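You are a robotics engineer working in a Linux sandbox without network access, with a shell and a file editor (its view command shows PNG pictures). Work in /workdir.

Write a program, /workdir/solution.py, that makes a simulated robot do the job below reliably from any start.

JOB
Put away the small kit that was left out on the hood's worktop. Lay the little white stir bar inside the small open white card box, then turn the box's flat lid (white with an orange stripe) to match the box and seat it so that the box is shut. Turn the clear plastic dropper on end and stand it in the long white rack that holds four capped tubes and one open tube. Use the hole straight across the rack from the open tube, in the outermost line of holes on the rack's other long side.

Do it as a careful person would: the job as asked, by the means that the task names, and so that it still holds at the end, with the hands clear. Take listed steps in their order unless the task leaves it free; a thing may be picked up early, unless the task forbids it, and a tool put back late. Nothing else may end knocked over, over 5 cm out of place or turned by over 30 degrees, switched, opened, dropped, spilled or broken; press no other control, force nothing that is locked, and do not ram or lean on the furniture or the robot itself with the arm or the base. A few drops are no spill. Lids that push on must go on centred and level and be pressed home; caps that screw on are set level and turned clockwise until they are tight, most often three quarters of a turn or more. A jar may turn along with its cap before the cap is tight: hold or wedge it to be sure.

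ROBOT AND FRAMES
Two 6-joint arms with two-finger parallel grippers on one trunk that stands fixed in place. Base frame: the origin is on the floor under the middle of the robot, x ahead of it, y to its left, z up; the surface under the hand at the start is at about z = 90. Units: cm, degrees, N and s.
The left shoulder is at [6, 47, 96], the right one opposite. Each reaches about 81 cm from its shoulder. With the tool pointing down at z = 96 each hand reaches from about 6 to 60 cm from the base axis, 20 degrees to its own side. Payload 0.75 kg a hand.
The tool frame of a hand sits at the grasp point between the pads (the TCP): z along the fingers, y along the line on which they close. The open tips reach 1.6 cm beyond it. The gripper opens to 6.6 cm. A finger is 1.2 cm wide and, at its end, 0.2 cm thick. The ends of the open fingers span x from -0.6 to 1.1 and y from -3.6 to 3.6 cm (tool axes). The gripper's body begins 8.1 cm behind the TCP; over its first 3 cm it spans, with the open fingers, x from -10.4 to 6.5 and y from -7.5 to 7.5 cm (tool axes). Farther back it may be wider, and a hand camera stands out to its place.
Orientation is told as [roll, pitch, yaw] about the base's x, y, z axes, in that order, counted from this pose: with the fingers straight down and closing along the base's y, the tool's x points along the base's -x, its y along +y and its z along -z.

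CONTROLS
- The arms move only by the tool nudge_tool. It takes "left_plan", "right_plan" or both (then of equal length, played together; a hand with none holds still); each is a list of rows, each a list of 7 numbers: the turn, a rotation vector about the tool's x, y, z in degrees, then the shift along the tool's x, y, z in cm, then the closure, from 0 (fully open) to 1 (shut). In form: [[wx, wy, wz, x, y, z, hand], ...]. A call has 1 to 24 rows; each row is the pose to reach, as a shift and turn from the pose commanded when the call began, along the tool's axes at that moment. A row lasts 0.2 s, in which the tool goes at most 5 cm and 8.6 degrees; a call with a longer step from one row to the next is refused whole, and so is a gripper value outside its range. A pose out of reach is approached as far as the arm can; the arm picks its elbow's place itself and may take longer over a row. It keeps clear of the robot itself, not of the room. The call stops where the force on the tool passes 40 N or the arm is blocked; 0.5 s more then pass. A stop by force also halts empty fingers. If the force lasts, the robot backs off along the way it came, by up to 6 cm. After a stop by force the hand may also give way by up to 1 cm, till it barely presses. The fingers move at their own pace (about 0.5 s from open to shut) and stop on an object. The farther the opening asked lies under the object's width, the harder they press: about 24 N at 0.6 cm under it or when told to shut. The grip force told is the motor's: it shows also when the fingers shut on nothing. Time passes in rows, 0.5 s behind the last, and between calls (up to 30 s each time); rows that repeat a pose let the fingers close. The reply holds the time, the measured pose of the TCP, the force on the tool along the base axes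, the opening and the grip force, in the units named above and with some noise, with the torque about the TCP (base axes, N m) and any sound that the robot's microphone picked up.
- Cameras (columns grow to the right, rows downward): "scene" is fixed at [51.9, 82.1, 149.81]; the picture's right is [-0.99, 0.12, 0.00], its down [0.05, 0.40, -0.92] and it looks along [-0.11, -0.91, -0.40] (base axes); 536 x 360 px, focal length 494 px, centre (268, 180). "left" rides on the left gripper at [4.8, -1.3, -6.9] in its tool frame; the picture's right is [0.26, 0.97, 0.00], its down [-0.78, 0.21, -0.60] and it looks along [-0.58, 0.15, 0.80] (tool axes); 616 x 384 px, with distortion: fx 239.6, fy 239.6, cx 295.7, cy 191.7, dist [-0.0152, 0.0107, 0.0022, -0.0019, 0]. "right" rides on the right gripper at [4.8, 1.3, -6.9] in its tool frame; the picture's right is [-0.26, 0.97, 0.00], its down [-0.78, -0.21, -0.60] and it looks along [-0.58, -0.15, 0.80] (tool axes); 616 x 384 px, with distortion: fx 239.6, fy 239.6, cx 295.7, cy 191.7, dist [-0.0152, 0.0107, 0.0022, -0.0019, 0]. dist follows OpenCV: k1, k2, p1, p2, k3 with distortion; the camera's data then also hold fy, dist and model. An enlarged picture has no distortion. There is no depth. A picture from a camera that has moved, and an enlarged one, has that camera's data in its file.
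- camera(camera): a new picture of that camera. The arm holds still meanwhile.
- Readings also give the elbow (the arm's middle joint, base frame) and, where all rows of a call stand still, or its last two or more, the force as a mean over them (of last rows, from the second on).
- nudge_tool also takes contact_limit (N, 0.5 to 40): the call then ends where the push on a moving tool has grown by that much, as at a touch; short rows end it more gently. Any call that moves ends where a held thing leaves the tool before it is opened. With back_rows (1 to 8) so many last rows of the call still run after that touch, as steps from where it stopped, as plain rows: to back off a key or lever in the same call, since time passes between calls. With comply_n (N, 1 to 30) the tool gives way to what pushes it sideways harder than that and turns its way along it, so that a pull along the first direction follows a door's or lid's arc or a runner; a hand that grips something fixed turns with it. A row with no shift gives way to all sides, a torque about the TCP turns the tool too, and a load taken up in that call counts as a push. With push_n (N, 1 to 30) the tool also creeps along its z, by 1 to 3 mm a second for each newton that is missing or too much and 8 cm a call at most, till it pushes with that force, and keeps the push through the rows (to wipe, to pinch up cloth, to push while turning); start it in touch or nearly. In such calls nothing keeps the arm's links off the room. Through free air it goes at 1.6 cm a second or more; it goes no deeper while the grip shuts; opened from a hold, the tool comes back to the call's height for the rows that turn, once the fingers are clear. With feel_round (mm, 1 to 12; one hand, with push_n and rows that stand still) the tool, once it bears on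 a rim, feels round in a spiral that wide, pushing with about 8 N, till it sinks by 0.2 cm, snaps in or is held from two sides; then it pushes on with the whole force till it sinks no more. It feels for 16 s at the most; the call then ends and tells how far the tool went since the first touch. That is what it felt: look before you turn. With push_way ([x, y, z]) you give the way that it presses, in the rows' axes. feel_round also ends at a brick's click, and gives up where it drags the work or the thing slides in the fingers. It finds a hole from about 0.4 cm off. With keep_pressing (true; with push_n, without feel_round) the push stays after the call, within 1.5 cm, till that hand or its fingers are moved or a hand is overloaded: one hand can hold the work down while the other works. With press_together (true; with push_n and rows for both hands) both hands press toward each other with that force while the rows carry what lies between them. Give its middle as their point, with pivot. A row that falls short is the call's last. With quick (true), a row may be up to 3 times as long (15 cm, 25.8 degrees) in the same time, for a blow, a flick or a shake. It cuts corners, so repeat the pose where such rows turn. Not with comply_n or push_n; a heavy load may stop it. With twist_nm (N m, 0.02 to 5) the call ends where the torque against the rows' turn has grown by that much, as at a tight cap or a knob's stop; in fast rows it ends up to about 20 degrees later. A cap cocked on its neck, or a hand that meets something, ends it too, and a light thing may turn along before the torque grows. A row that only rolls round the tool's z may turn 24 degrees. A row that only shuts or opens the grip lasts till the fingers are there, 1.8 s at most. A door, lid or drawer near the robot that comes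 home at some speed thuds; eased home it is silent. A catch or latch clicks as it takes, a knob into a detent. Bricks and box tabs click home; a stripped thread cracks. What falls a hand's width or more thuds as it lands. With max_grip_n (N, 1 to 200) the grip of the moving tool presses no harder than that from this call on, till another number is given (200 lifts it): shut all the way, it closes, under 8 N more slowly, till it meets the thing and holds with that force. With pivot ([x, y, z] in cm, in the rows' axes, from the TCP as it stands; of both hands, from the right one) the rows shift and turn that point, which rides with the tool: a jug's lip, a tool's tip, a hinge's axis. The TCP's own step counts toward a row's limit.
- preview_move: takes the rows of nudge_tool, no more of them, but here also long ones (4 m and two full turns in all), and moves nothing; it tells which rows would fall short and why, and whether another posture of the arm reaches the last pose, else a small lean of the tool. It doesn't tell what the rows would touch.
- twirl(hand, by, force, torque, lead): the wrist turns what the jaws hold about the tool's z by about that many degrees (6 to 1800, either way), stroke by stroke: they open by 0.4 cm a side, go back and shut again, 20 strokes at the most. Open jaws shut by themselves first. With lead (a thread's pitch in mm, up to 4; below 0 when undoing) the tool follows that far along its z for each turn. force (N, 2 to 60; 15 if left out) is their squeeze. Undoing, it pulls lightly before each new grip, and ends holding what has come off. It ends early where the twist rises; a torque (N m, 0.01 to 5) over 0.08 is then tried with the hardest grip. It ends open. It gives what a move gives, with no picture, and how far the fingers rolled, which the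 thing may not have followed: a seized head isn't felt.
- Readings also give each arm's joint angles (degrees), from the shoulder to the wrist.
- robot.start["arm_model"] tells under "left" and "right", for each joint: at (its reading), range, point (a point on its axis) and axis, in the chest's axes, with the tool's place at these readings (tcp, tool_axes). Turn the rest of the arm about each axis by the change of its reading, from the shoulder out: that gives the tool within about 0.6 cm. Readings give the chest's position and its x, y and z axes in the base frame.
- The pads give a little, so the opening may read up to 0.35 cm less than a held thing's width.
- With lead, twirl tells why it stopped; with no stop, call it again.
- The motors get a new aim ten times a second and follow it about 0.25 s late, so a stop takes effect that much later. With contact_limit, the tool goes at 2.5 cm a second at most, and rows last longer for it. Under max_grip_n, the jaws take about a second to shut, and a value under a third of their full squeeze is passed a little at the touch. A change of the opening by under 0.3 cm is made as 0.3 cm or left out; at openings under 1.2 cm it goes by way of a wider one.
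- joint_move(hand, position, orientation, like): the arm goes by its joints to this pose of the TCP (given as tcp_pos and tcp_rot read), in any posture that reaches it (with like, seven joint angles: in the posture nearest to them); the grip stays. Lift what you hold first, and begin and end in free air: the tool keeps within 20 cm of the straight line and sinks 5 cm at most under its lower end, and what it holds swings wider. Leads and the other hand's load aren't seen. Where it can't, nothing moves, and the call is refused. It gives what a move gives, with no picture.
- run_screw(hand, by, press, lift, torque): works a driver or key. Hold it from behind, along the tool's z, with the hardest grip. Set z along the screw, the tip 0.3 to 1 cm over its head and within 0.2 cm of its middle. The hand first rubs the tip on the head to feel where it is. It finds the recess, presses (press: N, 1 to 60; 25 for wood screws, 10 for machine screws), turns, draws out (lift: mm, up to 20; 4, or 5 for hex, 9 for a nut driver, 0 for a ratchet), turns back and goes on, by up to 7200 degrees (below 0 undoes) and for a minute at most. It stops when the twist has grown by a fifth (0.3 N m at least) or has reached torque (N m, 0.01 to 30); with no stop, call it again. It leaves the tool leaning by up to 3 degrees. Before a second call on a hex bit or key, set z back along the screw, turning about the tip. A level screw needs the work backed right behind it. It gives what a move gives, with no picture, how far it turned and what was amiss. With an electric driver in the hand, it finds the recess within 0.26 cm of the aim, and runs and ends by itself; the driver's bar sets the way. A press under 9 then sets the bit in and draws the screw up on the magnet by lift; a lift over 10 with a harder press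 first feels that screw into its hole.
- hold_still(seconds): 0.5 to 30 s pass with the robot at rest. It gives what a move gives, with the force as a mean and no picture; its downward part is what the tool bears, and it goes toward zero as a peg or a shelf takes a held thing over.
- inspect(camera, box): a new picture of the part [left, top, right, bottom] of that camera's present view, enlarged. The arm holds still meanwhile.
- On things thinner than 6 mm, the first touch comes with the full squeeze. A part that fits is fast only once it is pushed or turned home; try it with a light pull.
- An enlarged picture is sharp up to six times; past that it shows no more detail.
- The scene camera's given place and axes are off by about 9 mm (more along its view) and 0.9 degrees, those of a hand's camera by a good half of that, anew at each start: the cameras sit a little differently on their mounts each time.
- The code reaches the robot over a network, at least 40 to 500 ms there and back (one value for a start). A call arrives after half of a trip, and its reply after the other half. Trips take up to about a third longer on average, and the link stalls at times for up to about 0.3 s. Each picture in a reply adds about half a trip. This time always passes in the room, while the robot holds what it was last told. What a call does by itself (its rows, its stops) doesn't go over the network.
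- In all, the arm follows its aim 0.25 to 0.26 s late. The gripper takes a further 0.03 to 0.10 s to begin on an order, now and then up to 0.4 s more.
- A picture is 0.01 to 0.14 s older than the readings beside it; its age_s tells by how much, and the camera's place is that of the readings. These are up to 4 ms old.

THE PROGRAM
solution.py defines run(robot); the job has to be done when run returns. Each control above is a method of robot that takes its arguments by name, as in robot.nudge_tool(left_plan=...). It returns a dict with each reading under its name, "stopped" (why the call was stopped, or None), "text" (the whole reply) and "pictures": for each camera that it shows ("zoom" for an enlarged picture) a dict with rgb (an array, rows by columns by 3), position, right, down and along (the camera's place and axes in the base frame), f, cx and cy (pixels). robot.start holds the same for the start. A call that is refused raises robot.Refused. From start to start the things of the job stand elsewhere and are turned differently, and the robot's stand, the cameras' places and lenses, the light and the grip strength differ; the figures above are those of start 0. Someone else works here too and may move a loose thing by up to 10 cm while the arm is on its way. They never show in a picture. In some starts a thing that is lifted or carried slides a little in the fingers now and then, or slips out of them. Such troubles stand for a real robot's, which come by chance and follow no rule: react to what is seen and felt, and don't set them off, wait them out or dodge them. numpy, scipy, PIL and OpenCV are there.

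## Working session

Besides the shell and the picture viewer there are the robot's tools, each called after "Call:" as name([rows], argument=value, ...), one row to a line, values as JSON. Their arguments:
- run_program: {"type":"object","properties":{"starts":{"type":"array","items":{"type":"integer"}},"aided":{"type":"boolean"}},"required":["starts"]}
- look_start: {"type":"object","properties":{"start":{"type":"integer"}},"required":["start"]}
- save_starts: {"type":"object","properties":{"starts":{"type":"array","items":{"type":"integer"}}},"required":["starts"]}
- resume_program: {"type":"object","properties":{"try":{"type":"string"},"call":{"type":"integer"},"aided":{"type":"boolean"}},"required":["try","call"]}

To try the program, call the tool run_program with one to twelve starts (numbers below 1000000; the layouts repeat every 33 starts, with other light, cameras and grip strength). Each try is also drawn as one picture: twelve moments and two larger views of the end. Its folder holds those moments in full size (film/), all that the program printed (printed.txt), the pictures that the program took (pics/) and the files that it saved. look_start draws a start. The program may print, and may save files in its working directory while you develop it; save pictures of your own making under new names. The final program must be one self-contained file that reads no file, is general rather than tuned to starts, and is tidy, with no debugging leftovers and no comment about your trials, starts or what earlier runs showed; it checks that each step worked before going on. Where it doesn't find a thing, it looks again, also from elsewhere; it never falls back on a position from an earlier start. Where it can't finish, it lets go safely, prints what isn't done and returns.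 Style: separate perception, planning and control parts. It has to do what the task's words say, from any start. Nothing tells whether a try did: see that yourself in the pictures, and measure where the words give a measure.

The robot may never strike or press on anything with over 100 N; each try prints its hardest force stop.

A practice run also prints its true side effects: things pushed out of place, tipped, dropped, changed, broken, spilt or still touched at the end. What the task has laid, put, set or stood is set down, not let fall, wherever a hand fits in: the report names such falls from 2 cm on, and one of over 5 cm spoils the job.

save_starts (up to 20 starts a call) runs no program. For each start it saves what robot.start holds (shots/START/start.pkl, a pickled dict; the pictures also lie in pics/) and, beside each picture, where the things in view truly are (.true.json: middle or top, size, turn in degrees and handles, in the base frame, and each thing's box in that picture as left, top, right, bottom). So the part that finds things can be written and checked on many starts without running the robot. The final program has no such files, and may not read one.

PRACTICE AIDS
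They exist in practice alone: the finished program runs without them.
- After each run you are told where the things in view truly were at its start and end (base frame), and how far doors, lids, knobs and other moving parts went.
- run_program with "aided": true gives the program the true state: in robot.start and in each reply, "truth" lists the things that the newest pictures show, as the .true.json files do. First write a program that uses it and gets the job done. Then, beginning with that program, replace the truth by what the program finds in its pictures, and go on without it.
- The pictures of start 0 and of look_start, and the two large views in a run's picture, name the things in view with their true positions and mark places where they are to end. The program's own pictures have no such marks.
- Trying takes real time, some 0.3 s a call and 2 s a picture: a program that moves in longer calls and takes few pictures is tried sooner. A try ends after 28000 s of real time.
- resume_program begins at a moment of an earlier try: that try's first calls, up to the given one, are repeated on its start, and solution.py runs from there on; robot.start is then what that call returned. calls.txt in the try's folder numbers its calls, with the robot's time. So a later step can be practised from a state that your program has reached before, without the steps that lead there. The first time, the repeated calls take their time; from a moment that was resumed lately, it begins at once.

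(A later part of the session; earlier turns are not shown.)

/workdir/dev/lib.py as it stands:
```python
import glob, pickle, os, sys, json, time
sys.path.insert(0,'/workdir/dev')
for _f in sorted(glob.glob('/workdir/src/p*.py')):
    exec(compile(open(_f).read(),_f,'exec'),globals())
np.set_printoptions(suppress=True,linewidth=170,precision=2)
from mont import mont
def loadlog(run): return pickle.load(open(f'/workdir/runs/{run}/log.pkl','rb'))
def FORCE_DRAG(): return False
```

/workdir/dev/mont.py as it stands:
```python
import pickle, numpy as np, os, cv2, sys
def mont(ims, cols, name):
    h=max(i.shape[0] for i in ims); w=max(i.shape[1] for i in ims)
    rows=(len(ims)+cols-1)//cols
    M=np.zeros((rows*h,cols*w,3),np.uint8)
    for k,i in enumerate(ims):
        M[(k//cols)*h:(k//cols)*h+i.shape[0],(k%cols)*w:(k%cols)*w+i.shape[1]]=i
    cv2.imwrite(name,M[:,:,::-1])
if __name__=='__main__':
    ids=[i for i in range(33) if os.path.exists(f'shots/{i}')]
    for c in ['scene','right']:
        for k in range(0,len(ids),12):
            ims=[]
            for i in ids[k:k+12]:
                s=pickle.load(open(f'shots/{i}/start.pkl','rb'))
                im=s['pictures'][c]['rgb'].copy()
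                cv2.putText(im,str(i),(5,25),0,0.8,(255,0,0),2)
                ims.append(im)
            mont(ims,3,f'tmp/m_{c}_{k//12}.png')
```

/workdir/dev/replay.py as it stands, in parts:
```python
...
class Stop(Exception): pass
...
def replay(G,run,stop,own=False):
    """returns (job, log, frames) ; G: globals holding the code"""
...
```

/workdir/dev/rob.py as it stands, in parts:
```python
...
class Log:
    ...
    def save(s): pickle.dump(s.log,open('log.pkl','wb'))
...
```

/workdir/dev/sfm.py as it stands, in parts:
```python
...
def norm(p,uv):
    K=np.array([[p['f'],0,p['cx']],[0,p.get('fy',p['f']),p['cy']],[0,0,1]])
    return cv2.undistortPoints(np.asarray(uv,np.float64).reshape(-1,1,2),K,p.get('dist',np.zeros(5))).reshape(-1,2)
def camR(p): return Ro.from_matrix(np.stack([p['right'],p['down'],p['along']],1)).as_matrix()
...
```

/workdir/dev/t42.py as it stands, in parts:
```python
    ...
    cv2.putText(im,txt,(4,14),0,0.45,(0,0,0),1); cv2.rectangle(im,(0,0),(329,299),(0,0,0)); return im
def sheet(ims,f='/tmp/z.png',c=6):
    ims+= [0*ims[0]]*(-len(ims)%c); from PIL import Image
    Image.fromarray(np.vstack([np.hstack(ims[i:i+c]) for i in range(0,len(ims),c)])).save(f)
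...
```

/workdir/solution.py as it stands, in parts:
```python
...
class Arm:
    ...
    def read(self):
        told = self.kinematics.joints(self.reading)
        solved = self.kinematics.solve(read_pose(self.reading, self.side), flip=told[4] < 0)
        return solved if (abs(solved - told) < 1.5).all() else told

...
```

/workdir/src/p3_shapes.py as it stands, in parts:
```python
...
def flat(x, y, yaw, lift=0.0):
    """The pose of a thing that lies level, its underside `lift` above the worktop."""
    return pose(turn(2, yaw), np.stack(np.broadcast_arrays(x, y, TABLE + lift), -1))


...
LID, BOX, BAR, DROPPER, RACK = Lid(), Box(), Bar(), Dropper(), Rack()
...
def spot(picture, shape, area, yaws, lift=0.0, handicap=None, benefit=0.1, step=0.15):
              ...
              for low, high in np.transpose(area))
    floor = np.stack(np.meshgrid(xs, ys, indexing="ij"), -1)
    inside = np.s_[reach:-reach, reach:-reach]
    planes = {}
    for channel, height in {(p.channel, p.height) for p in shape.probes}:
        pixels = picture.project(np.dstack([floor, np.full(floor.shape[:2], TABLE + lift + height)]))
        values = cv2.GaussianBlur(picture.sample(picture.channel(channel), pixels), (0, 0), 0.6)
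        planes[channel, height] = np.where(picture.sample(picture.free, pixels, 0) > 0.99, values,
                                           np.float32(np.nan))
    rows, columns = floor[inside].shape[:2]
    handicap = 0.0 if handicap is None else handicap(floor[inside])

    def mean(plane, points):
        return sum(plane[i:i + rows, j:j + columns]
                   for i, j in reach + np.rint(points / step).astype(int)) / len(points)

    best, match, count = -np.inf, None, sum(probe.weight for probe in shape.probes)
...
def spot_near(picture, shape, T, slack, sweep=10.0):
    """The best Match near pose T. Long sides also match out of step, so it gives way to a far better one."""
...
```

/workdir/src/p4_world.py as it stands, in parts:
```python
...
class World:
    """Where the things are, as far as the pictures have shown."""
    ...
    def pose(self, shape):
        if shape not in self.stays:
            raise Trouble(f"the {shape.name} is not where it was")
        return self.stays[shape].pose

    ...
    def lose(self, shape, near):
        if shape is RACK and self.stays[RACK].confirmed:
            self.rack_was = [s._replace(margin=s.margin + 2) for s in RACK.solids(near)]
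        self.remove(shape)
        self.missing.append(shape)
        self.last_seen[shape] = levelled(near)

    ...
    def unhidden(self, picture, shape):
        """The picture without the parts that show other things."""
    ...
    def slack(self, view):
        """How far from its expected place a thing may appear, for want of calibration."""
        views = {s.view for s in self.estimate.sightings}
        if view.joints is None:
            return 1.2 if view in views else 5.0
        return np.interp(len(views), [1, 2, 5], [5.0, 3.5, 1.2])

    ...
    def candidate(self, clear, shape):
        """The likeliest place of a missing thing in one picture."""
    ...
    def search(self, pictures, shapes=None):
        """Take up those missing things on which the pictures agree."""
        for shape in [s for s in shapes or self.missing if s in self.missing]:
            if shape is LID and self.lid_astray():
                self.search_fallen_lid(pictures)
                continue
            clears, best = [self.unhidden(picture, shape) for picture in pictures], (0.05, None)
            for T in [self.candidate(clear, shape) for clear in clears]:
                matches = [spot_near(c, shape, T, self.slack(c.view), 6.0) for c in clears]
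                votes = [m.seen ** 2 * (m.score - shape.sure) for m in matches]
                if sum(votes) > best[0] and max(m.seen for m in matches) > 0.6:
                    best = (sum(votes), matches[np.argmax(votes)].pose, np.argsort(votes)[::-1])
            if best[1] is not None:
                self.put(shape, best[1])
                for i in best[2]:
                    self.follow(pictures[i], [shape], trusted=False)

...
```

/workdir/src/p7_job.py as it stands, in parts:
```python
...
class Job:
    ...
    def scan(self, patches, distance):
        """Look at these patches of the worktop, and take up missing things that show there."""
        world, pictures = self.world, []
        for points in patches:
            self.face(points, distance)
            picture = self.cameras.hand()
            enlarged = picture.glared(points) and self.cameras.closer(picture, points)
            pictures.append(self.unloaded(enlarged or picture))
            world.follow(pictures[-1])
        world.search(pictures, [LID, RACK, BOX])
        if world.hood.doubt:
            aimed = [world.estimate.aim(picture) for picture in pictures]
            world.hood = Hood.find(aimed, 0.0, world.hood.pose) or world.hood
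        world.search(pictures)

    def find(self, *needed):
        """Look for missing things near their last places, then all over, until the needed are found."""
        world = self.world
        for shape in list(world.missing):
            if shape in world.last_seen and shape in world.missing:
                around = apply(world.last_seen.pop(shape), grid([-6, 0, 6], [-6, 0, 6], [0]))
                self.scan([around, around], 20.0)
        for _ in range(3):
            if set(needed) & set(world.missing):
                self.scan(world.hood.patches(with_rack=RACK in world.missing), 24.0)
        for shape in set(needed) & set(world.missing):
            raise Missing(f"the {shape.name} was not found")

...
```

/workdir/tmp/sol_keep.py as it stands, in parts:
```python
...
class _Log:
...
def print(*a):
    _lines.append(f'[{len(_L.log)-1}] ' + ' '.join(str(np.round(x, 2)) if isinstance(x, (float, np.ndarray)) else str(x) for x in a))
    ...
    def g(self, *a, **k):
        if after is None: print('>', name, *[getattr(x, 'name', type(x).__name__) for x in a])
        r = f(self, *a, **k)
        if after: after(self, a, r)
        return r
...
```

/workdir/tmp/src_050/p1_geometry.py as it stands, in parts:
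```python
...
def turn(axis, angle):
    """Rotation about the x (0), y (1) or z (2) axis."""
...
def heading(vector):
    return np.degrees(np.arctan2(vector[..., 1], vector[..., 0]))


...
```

View /workdir/runs/056_start2/film.png

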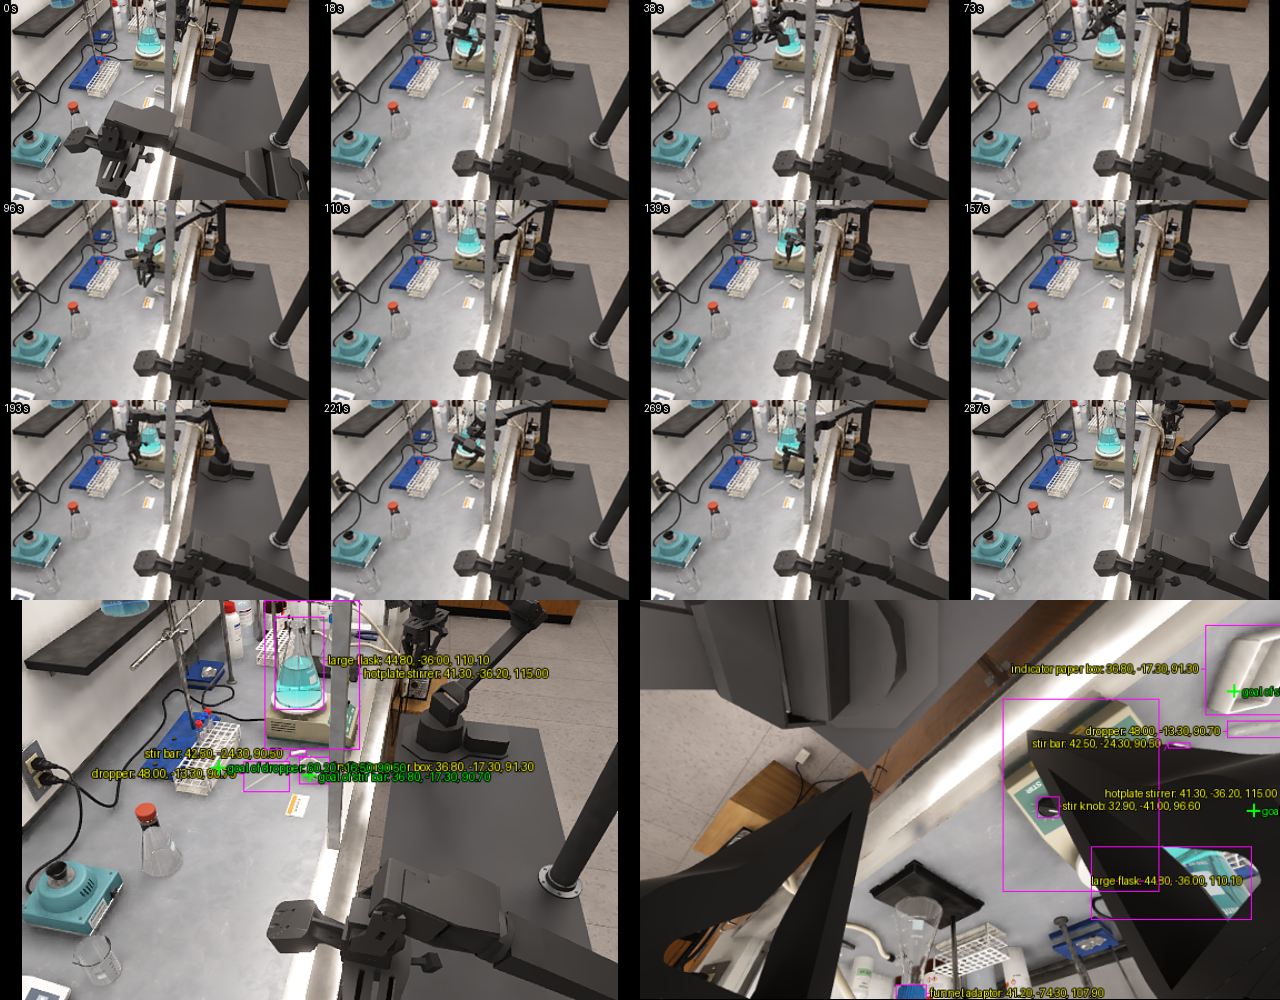

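```bash
cd /workdir; sed -n '/^class Rod/,/^class Rack/p' src/p3_shapes.py; sed -n '/^def scores/,/^def trace(/p' src/p3_shapes.py; cat > dev/t45.py <<'E'
from lib import *
from replay import replay
from PIL import Image
job,L,fr,G=replay(globals(),'056_start2',19,own=False)
w=job.world; print({k.name:v.pose[:2,3] for k,v in w.stays.items()}, fr.keys())
E
cat > dev/t46.py <<'E'
from lib import *
from replay import replay
from PIL import Image
calls=[]; _s=World.search
def s2(self,pictures,shapes=None):
    if shapes is None and not calls:
        calls.append(1); ims=[]
        F=flat(44.2,-20.5,62); Tt=flat(48.0,-13.3,56); B=flat(42.5,-24.3,31)
        for p in pictures:
            c=self.unhidden(p,DROPPER); T=self.candidate(c,DROPPER); Tb=self.candidate(c,BAR)
            f=lambda sh,T:(lambda m:(m.pose[:2,3].round(1),round(heading(m.pose[:,0])),round(m.score,2),round(m.seen,2)))(spot_near(c,sh,T,1.5,6.0))
            print('cand',f(DROPPER,T),'| false',f(DROPPER,F)[2:],'true',f(DROPPER,Tt)[2:],f(DROPPER,Tt@pose(turn(2,180)))[2:],'| bar cand',f(BAR,Tb),'true',f(BAR,B)[2:])
            ims.append(cv2.resize(np.ascontiguousarray(p.rgb.astype(np.uint8)),(616,384)))
        Image.fromarray(np.vstack([np.hstack(ims[:3]),np.hstack(ims[3:6])])).save('/tmp/z.png')
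    return _s(self,pictures,shapes)
World.search=s2
job,L,fr,G=replay(globals(),'056_start2',20)
E
cd dev; python t46.py
```

```text
class Rod(Shape):
    """A round thing about the x of its `axis` frame, with straight stretches and round ends."""
    axis, channel, stretches, ends = np.eye(4), "bright", [], []

    def edges(self, eye):
        eye, edges = apply(inverse(self.axis), eye), []
        across = unit(np.cross(X, eye))
        for start, end, radius in self.stretches:
            edges += [Edge(start * X + radius * out, end * X + radius * out, out, self.channel, 0.04)
                      for out in (across, -across)]
        for place, radius in self.ends:
            out = unit(np.cross(across, place * X - eye))
            out *= np.sign(out[0] * place)
            tip = place * X + radius * out
            half = max(0.1, 0.35 * radius) * across
            edges.append(Edge(tip - half, tip + half, out, self.channel, 0.08, reach=2.0))
        return [edge.moved(self.axis) for edge in edges]


class Bar(Rod):
    name, size, axis, play = "stir bar", (3.8, 1.0, 1.0), pose(None, 0.5 * UP), 2.0
    stretches, ends = [(-1.3, 1.3, 0.5)], [(-1.4, 0.5), (1.4, 0.5)]
    probes = [Probe("bright", 0.5, row((s * 1.0, 0), (s * 1.5, 0), 2),
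                    row((s * 2.6, -0.3), (s * 2.6, 0.3), 3), 35, weight=2) for s in (-1, 1)] + [
        Probe("bright", 0.5, row((x - 0.4, 0), (x + 0.4, 0), 3),
              row((x - 0.4, y), (x + 0.4, y), 3), 35) for x in (-1.1, 0, 1.1) for y in (-1.05, 1.05)]


class Dropper(Rod):
    """Its tip lies toward +x."""
    name, size, period, channel = "dropper", (15.5, 1.3, 1.3), 360.0, "pale"
    axis, yaw_step, play = pose(turn(1, 1.7), 0.53 * UP), 2.5, 3.5
    stretches = [(-6.6, -4.2, 0.64), (-2.6, 0.0, 0.35), (0.0, 1.8, 0.32), (1.8, 3.6, 0.28),
                 (3.6, 5.4, 0.23), (5.4, 7.2, 0.18)]
    ends, TIP = [(-7.1, 0.6), (7.55, 0.15)], 7.7
    lead = apply(axis, TIP * X)
    probes = [Probe("pale", 0.55, row((start, s * inner), (end, s * inner), 6),
                    row((start, s * outer), (end, s * outer), 6), 10)
              for start, end, inner, outer in [(-7.0, -5.6, 0.4, 1.2), (-5.4, -4.0, 0.4, 1.2),
                                               (-2.8, -0.2, 0.1, 0.8), (0.0, 2.6, 0.1, 0.8),
                                               (2.8, 4.8, 0.0, 0.65), (5.0, 7.0, 0.0, 0.55)]
              for s in (-1, 1)]
    probes += [Probe("pale", 0.55, row((-7.1, -0.3), (-7.1, 0.3)), row((-8.4, -0.3), (-8.4, 0.3)), 10),
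               Probe("pale", 0.55, row((6.4, 0), (7.2, 0)), row((8.1, 0), (8.9, 0)), 6),
               Probe("pale", 0.55, grid([-4.6, -4.2], [-0.5, 0.5]), grid([-2.6, -2.2], [-0.6, 0.6]), 6)]

    def solids(self, T):
        return [block(T, (-7.75, -3.2), (-0.65, 0.65), (0, 1.4), margin=0.2),
                block(T, (-3.2, 7.75), (-0.4, 0.4), (0, 1.0), margin=0.2)]

    def upright(self, T):
        return T is not None and -(T @ self.axis)[2, 0] > np.cos(np.radians(15))

    def standing(self, pictures, mouth, depth):
        """Its pose, however it leans, in a hole that is seen from the side; None if it is not there."""
        options = grid([-0.5, 0, 0.5], [-0.5, 0, 0.5], [0], row(-0.54, 0.54, 37), row(-0.54, 0.54, 37), [1])
        through, up = np.hsplit(options[np.hypot(*options[:, 3:5].T) < 0.56], 2)
        tips, up = mouth + through - depth * up, unit(up)
        stations = np.r_[row(7.3, 10.3), row(12.0, 14.4)]
        offsets = np.where(stations[:, None] < 11, [-0.65, -0.15, 0.15, 0.65], [-0.9, -0.4, 0.4, 0.9])
        axis, votes = tips[:, None] + stations[:, None] * up[:, None], 0.0
        for picture in pictures:
            sideways = unit(np.cross(up, picture.eye - tips))
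            points = axis[:, :, None] + offsets[..., None] * sideways[:, None, None]
            tint = picture.sample(picture.channel("lime"), picture.project(points))
            excess = ridge(tint, picture.shows(points))
            votes = votes + np.mean(excess / (abs(excess) + 6), axis=1) / len(pictures)
        best = np.argsort(votes)[-5:]
        tip, down = tips[best].mean(0), -unit(up[best].mean(0))
        across = unit(np.cross(down, X))
        along = pose(np.stack([down, across, np.cross(down, across)], 1), tip - self.TIP * down)
        print("standing", votes.max(), (tip - depth * down / -down[2] - mouth)[:2], np.degrees(-down[:2]))  # dbg
        return along @ inverse(self.axis) if votes.max() > 0.25 else None


class Rack(Shape):
def scores(picture, shape, poses):
    """The mean vote of the shape's probes at each of these poses; a hidden probe's vote is small."""
    votes = []
    for probe in shape.probes:
        pixels = picture.project(apply(poses, probe.points()))
        inner, outer = np.hsplit(picture.sample(picture.channel(probe.channel), pixels), [len(probe.inner)])
        shown = (picture.sample(picture.free, pixels, outside=0) > 0.99).all(1)
        votes.append(np.where(shown, probe.vote(inner.mean(1), outer.mean(1)), 0.25))
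    return np.average(votes, axis=0, weights=[probe.weight for probe in shape.probes])


def tumbled(pictures, shape, T):
    """The pose near T, free in all six ways, in which the pictures best show the shape."""
    rng = np.random.default_rng(0)
    for spread in np.geomspace(1, 0.12, 12):
        twists = spread * rng.normal(0, [0.7, 0.7, 0.7, 14, 14, 7], (500, 6))
        poses = displaced(T, np.r_[np.zeros((1, 6)), twists])
        sunk = np.maximum(TABLE - apply(poses, shape.corners())[..., 2].min(1), 0)
        T = poses[np.argmax(np.mean([scores(p, shape, poses) for p in pictures], axis=0) - 0.2 * sunk)]
    return trace(pictures, shape, T, [1, 1, 1, 12, 12, 8], (0.6, 0.4, 0.25, 0.15))[1]


def centred(held, pinched):
    """A held thing's pose in the tool's frame, once the fingers have drawn this point between them."""
    along = held[:3, np.argmin(abs(held[1, :2]))]
    rotation = from_rotvec(np.degrees(along[1]) * np.cross(Y, along)) @ held[:3, :3]
    return pose(rotation, apply(held, pinched) * [1, 0, 1] - rotation @ pinched)


def trace_held_lid(picture, held):
    """The lid's pose between the fingers, near `held`; the picture is placed in the tool's frame."""
    x, z, pitch = grid(row(-0.9, 0.9, 7), row(-0.6, 0.6, 5), row(-24, 24, 9)).T
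    slid = pose(turn(1, pitch), TIPS + np.c_[x, 0 * x, z]) @ pose(None, -TIPS) @ held
    change = x ** 2 + z ** 2 + (pitch / 15) ** 2
    fits, support = [], []
    for start in [held, *slid[np.argsort(0.05 * change - scores(picture, LID, slid))[:4]]]:
        (marks,), T = trace([picture], LID, start, [0.3, 0.03, 0.2, 0.5, 3.0, 1.0], (0.4, 0.25, 0.15))
        misfit, _ = marks.residuals(picture.pose, T)
        support.append(np.sum(1 / (1 + (misfit / 2) ** 2)) + (start is held))
        fits.append(T)
    print("held", difference(fits[np.argmax(support)], held).round(2), np.array(support))  # dbg
    return fits[np.argmax(support)]


def trace_held_dropper(picture, held):
    """The same for the dropper, of which the camera can only tell how it sits sideways."""
    along = held[:3, 0]
    axes = np.stack([along, unit(np.cross(np.cross(along, Y), along)), unit(np.cross(along, Y))], 1)
    T = trace([picture], DROPPER, held, [0.01, 0.1, 0.01, 0.01, 0.01, 2.5], (0.4, 0.25, 0.15), axes)[1]
    print("held", (difference(T, held).reshape(2, 3) @ axes).ravel().round(2), scores(picture, DROPPER, np.array([held, T])))  # dbg
    return T


def finger_edges(opening):
    """The straight parts of the open fingers' outlines, in the tool's frame."""
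    edges = []
    for s in (-1, 1):
        back, front, outer, back_root, outer_root = (
            np.array([x, s * (opening / 2 + y), z]) for x, y, z in
            [(-0.19, 0, 1.6), (0.8, 0, 1.6), (0.8, 0.19, 1.6), (-1.43, 0.34, -2), (1.33, 1.31, -1)])
        edges += [Edge(back, back_root, X, slack=0.005), Edge(back, front, -UP, slack=0.005),
                  Edge(outer, outer_root, -X, slack=0.005)]
    return edges


def trace_fingers(picture, mount, opening, search):
    """Marks of the fingers in the tool's frame; with `search` the mount may be a cm or two off."""
    placed, picture.pose, edges = picture.pose, mount, finger_edges(opening)
    zoom = picture.focal[0] / 240
    if search:
        shifts, support = grid(*[np.arange(-45, 46, 1.5) / 240] * 2), 0.0
        shade = np.log(picture.channel("bright") + 20)
        for edge in edges:
            _, plane, normal = edge_samples(picture, edge, 12)
            beside, on = (picture.sample(shade, picture.pixel(plane + shifts[:, None] + s * normal))
                          for s in (-0.01, 0.01))
            support = support + np.clip(beside - on, 0, 0.7).sum(1)
        picture.pose = shifted(mount, -9.5 * mount[:3, :2] @ shifts[support.argmax()])
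    for reach in (12, 6, 3, 2) if search else (3,):
        found = [measure_edge(picture, edge, reach * zoom, masked=False) for edge in edges]
        marks = Marks.join([f[0] for f in found if f and f[1] > 10])
        tool = fit_pose([(marks, mount)], mount @ inverse(picture.pose), [1, 1, 1, 0.3, 0.3, 0.3])
        picture.pose = inverse(tool) @ mount
    picture.pose = placed
    return marks
travel 2
travel 2
travel 2
travel 2
travel 2
travel 2
travel 4
travel 3
```

View /tmp/z.png

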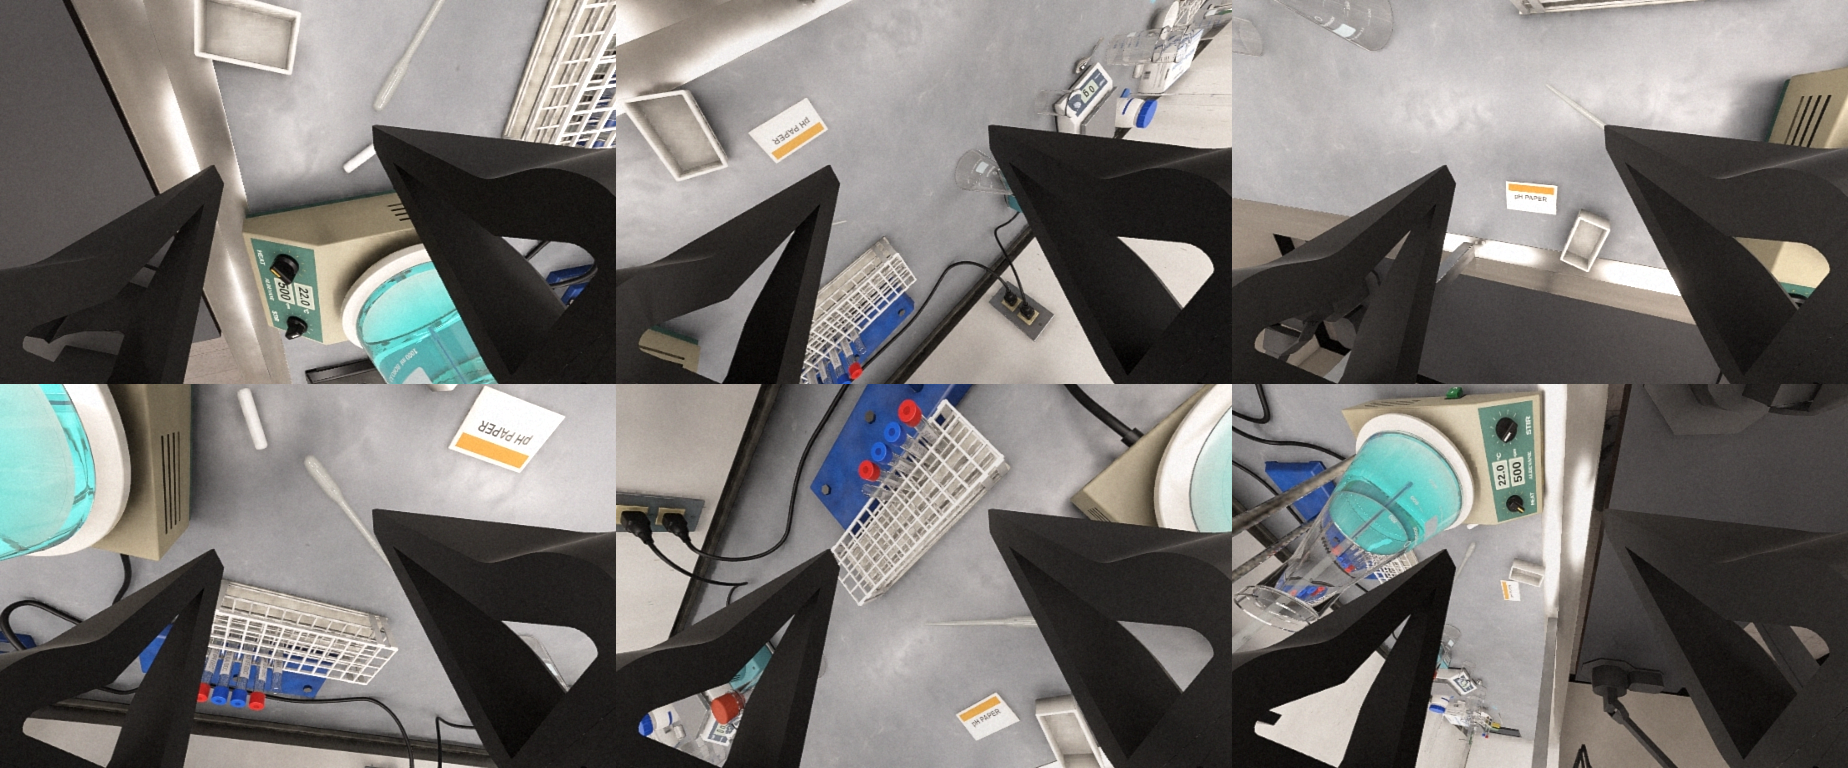

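```bash
cd /workdir; cat > dev/t47.py <<'E'
from lib import *
from replay import replay, Stop
import builtins; P=builtins.print
_s=World.search; cur={}
def s2(self,pictures,shapes=None):
    if shapes is not None: return _s(self,pictures,shapes)
    T=cur['T']; g=lambda n:flat(*T[n]['centre'][:2],T[n]['yaw']); B=g('stir bar'); D=g('dropper')
    clears=[self.unhidden(p,BAR) for p in pictures]
    def vote(sh,T,cl=clears):
        ms=[spot_near(c,sh,T,self.slack(c.view),6.0) for c in cl]
        return round(sum(m.seen**2*(m.score-sh.sure) for m in ms),2),round(max([m.score for m in ms if m.seen>0.6]+[0]),2)
    Ds=max([D,D@pose(turn(2,180))],key=lambda T:vote(DROPPER,T))
    out={}
    for order in ([DROPPER,BAR],[BAR,DROPPER]):
        w=copy.deepcopy(self) if 0 else self
        keep=(dict(self.stays),list(self.missing),list(self.estimate.sightings)); fo=World.follow; World.follow=lambda *a,**k:[]
        _s(self,pictures,order); World.follow=fo
        out[order[0].name[0]]=[round(float(np.linalg.norm((self.pose(s)-t)[:2,3])),1) if s in self.stays else None for s,t in ((BAR,B),(DROPPER,D))]
        self.stays,self.missing,self.estimate.sightings=keep
    P(cur['run'],'bar',vote(BAR,B),'bar on bulb',vote(BAR,Ds@pose(None,-5.5*X)),'dropper',vote(DROPPER,Ds),'errors',out,flush=True)
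    raise Stop('end')
World.search=s2
runs=sorted(d.split('/')[-1] for d in glob.glob('/workdir/runs/05[256]_start*')+glob.glob('/workdir/runs/04[6-9]_start*') if os.path.exists(d+'/log.pkl'))
runs.sort(key=lambda r:r!='056_start2')
for run in runs[int(sys.argv[1])::2]:
    L=loadlog(run); T={}
    for n,k,r in L[:22]:
        for t in r.get('truth',[]) or []: T.setdefault(t['name'],t)
    if 'stir bar' not in T or 'dropper' not in T: continue
    cur.update(run=run,T=T)
    try: replay(globals(),run,40)
    except Exception as e: P(run,'err',repr(e)[:80])
E
cd dev; export OMP_NUM_THREADS=1 OPENBLAS_NUM_THREADS=1; time ( timeout 170 python t47.py 0 > ../tmp/ba.txt 2>&1 & timeout 170 python t47.py 1 > ../tmp/bb.txt 2>&1; wait ); cat ../tmp/ba.txt ../tmp/bb.txt | grep -v "^travel" | sed 's/np.float64//g; s/np.float32//g'
```

```text
056_start2 err TypeError("'str' object is not callable")
049_start84 err TypeError("'str' object is not callable")
052_start107 err TypeError("'str' object is not callable")
052_start109 err TypeError("'str' object is not callable")
052_start111 err TypeError("'str' object is not callable")
052_start113 err TypeError("'str' object is not callable")
052_start115 err TypeError("'str' object is not callable")
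052_start118 err TypeError("'str' object is not callable")
056_start14 err TypeError("'str' object is not callable")
056_start20 err TypeError("'str' object is not callable")
056_start22 err TypeError("'str' object is not callable")
056_start4 err TypeError("'str' object is not callable")
049_start30 err TypeError("'str' object is not callable")
049_start88 err TypeError("'str' object is not callable")
052_start108 err TypeError("'str' object is not callable")
052_start110 err TypeError("'str' object is not callable")
052_start112 err TypeError("'str' object is not callable")
052_start114 err TypeError("'str' object is not callable")
052_start116 err TypeError("'str' object is not callable")
055_start121 err TypeError("'str' object is not callable")
056_start15 err TypeError("'str' object is not callable")
056_start21 err TypeError("'str' object is not callable")
056_start31 err TypeError("'str' object is not callable")
real	0m1.695s
user	0m1.853s
sys	0m1.113s
```

```bash
cd /workdir/dev; sed -i 's/for run in runs\[/for rn in runs[/; s/loadlog(run)/loadlog(rn)/; s/run=run,/run=rn,/; s/globals(),run,40/globals(),rn,40/; s/P(run,/P(rn,/' t47.py; export OMP_NUM_THREADS=1 OPENBLAS_NUM_THREADS=1; time ( timeout 200 python t47.py 0 > ../tmp/ba.txt 2>&1 & timeout 200 python t47.py 1 > ../tmp/bb.txt 2>&1; wait ); cat ../tmp/ba.txt ../tmp/bb.txt | grep -v "^travel" | sed 's/np.float64//g; s/np.float32//g'
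```

```text
056_start2 bar ((0.47), (0.76)) bar on bulb ((0.1), (0.54)) dropper ((0.57), (0.82)) errors {'d': [12.2, 8.1], 's': [0.6, 0.4]}
049_start84 bar ((0.93), (0.71)) bar on bulb ((-0.27), (0.46)) dropper ((0.6), (0.75)) errors {'d': [1.3, 0.9], 's': [1.3, 0.8]}
052_start107 bar ((1.17), (0.78)) bar on bulb ((0.48), (0.56)) dropper ((1.9), (0.84)) errors {'d': [0.6, 0.6], 's': [0.6, 0.6]}
052_start109 bar ((0.98), (0.75)) bar on bulb ((0.07), (0.49)) dropper ((1.21), (0.78)) errors {'d': [0.9, 0.8], 's': [0.9, 0.8]}
052_start111 bar ((1.09), (0.75)) bar on bulb ((0.22), (0.53)) dropper ((1.52), (0.83)) errors {'d': [0.7, 0.6], 's': [0.7, 0.6]}
052_start113 bar ((1.35), (0.77)) bar on bulb ((0.03), (0.51)) dropper ((1.19), (0.78)) errors {'d': [0.5, 0.5], 's': [0.5, 0.5]}
052_start115 bar ((1.12), (0.74)) bar on bulb ((0.09), (0.48)) dropper ((0.82), (0.77)) errors {'d': [0.5, 0.8], 's': [0.5, 0.8]}
049_start30 bar ((0.5), (0.7)) bar on bulb ((0.19), (0.59)) dropper ((1.05), (0.86)) errors {'d': [0.8, 1.3], 's': [0.8, 1.3]}
049_start88 bar ((1.53), (0.75)) bar on bulb ((-0.91), (0.47)) dropper ((1.39), (0.8)) errors {'d': [2.1, 2.1], 's': [2.1, 2.1]}
052_start108 bar ((1.47), (0.72)) bar on bulb ((0.18), (0.54)) dropper ((1.74), (0.8)) errors {'d': [0.8, 0.8], 's': [0.8, 0.8]}
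052_start110 bar ((0.9), (0.73)) bar on bulb ((0.09), (0.52)) dropper ((0.88), (0.85)) errors {'d': [1.0, 0.8], 's': [1.0, 0.8]}
052_start112 bar ((0.58), (0.73)) bar on bulb ((-0.16), (0.29)) dropper ((0.46), (0.63)) errors {'d': [1.1, 1.0], 's': [1.1, 1.0]}
052_start114 bar ((0.86), (0.7)) bar on bulb ((-0.13), (0.48)) dropper ((1.04), (0.81)) errors {'d': [1.3, 1.2], 's': [1.3, 1.2]}
052_start116 bar ((0.5), (0.78)) bar on bulb ((-0.05), (0.48)) dropper ((1.07), (0.77)) errors {'d': [1.2, 1.2], 's': [1.2, 1.2]}
real	3m20.027s
user	6m33.741s
sys	0m1.477s
```

```bash
cd /workdir; python - <<'E'
def sub(f,a,b):
    s=open(f).read(); assert s.count(a)==1,(f,a,s.count(a)); open(f,'w').write(s.replace(a,b))
f='src/p4_world.py'
sub(f,'''        """Take up those missing things on which the pictures agree."""
''','''        """Take up those missing things on which the pictures agree.

        The dropper's bulb looks like a dull bar, so the bar has to show plainly while it is missing.
        """
'''.replace("so the bar has to show plainly while it is missing","so while the dropper is missing the bar has to be plain"))
sub(f,'''            clears, best = [self.unhidden(picture, shape) for picture in pictures], (0.05, None)
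''','''            clears, best = [self.unhidden(picture, shape) for picture in pictures], (0.05, None)
            least = BAR.PLAIN if shape is BAR and DROPPER in self.missing else -np.inf
''')
sub(f,'''max(m.seen for m in matches) > 0.6:''','''any(m.seen > 0.6 and m.score > least for m in matches):''')
sub('src/p3_shapes.py','''    stretches, ends = [(-1.3, 1.3, 0.5)], [(-1.4, 0.5), (1.4, 0.5)]
''','''    stretches, ends, PLAIN = [(-1.3, 1.3, 0.5)], [(-1.4, 0.5), (1.4, 0.5)], 0.64
''')
f='src/p7_job.py'
sub(f,'''        world.search(pictures)

''','''        world.search(pictures, [BAR])
        world.search(pictures)

''')
sub(f,'''        for _ in range(3):
            if set(needed) & set(world.missing):
                self.scan(''','''        for sweep in range(3):
            if sweep == 2 and BAR in needed and BAR in world.missing and DROPPER in world.stays:
                world.lose(DROPPER, world.pose(DROPPER))    # its outline may be covering the bar
            if set(needed) & set(world.missing):
                self.scan(''')
E
cat > dev/t48.py <<'E'
from lib import *
from replay import replay
import builtins
job,L,fr,G=replay(globals(),sys.argv[1],int(sys.argv[2]))
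builtins.print(sys.argv[1],{k.name:v.pose[:2,3].round(1) for k,v in job.world.stays.items()},[s.name for s in job.world.missing])
E
cd dev; export OMP_NUM_THREADS=1; (python t48.py 056_start2 20 | tail -1) & python t48.py 052_start112 24 | tail -1; wait; cd ..; python dev/build.py final; md5sum solution.py; awk 'length>112' solution.py | head; diff tmp/solution_050.py solution.py | grep '^>'
```

```text
052_start112 {'lid': array([37.2, -3.8]), 'rack': array([ 62.5, -14.1]), 'box': array([31.3, -3.5]), 'stir bar': array([ 35.7, -17.3]), 'dropper': array([45.5, -9.4])} []
056_start2 {'lid': array([38.3, -4.9]), 'rack': array([ 63.5, -15.6]), 'box': array([ 33.6, -12.6]), 'stir bar': array([ 42.8, -24.3]), 'dropper': array([ 48.4, -13.1])} []
2511 lines
4f34c9aab8340c29e852859c5bc50353  solution.py
>     stretches, ends, PLAIN = [(-1.3, 1.3, 0.5)], [(-1.4, 0.5), (1.4, 0.5)], 0.64
>     BRINK, FLUSH = -16.0, 2.5       # where the sill begins, and how far it stays level with the worktop
>     def sill(self):
>         """The shiny strip along the front of the worktop."""
>         return block(self.pose, (self.BRINK - 7, self.BRINK), (-20, 60), (0, 0.6))
> 
>     def inside(self, points):
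>         """How far the points are behind the sill."""
>         return points[..., 0] - self.pose[0, 3] - self.BRINK
> 
>         """Hotplate, flask, thermometer and stand, then the hood's post."""
>                 block(T, (-19.4, -16.0), (40.5, 43.4), (0, 90), margin=1.5)]
>         others = self.hood.fixtures() + [self.hood.sill()]
>         """Take up those missing things on which the pictures agree.
> 
>         The dropper's bulb looks like a dull bar, so while the dropper is missing the bar has to be plain.
>         """
>             least = BAR.PLAIN if shape is BAR and DROPPER in self.missing else -np.inf
>                 if sum(votes) > best[0] and any(m.seen > 0.6 and m.score > least for m in matches):
>     """Where one arm may be in the hood, given the solids, the gripper's opening and a load's points.
>     def __init__(self, kinematics, hood, solids, floor, opening, load=np.zeros((0, 3))):
>         self.kinematics, self.hood, self.solids, self.floor = kinematics, hood, solids, floor
>         """How bad a fall of the load would be: worse from higher up, onto other things and onto the sill."""
>         beyond = np.maximum(1.0 - self.hood.inside(points), 0)
>         return 0.3 * (points[..., 2].min(-1) - TABLE) + (3 * over + beyond).mean(-1)
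>         return Space(self.kinematics, self.world.hood, self.world.solids(*but), Space.TOUCHING, opening)
>     def gaps(self, shape, poses):
>         """How far the thing would be from the sill and from each solid, in each of these poses."""
>         measures = [self.world.hood.inside] + [solid.distance for solid in self.world.solids(shape)]
>         return np.stack([measure(points).min(-1) for measure in measures], -1)
> 
>     def gap(self, shape, poses):
>         return self.gaps(shape, poses).min(-1)
>     def lid_slides(self, lying):
>         """Spots that the lid can be slid to, the cost of each, and the first straight leg toward it."""
>         distance, bearing = grid([2.5, 4.0, 6.0, 9.0, 12.0, 15.0], np.arange(0, 360, 15)).T
>         shifts = distance[:, None] * turn(2, heading(lying[:, 0]) + bearing)[:, :, 0]
>         ways = shifted(levelled(lying), np.linspace(0, shifts, 9))
>         gaps = self.gaps(LID, ways)
>         room = gaps[-1].min(1)
>         gaps[..., 0] += Hood.FLUSH
>         free = (gaps > np.minimum(gaps[0] - 0.1, 0.3)).all(2)
>         steps = np.linalg.norm(shifts[:, None] - shifts, axis=2)
>         onward = dijkstra(steps * (steps < 4) * np.outer(free[-1], free[-1]))
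>         first = np.where(free.all(0), 0.2 * distance - 8 * unit(shifts) @ lying[:3, 2], np.inf)
>         efforts = first[:, None] + np.where(onward > 0, 4 + 0.4 * onward, 0)
>         costs = efforts.min(0) + 0.4 * np.maximum(4.5 - room, 0)
>         usable = np.isfinite(costs) & (gaps[-1] > 1.0).all(1)
>         return ways[-1, usable], costs[usable], shifts[efforts.argmin(0)[usable]]
> 
>         """Tool poses between which shut fingertips draw the lid toward where it can be taken, or None."""
>         spots, costs, legs = self.lid_slides(lying)
>         if not len(spots):
>             return None
>         for _, source, _ in self.transfers(LID, spots, costs, OnBox(), near, 20):
>             ends = shifted(starts, legs[source] - sinking)
>             q = self.kinematics.solve(np.array([(starts + ends) / 2, ends]))
>             efforts = np.where(space.clearance(q.reshape(-1, 6)).reshape(2, -1) > 0, space.strain(q), np.inf)
>             found = space.rank(starts, APPROACH * UP, PRESSES.costs + efforts.max(0), near)
>         arm, load, hood, solids = self.arm, self.load, self.world.hood, self.world.solids()
>             return Space(arm.kinematics, hood, solids, floor, empty_opening or arm.opening)
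>         return Space(arm.kinematics, hood, solids, floor, arm.opening, apply(load.pose, load.shape.cloud()))
>         world.search(pictures, [BAR])
>         for sweep in range(3):
>             if sweep == 2 and BAR in needed and BAR in world.missing and DROPPER in world.stays:
>                 world.lose(DROPPER, world.pose(DROPPER))    # its outline may be covering the bar
```

```bash
cd /workdir; cp solution.py tmp/solution_057.py; rm -rf tmp/src_057; cp -r src tmp/src_057
```

```text
(no output)
```

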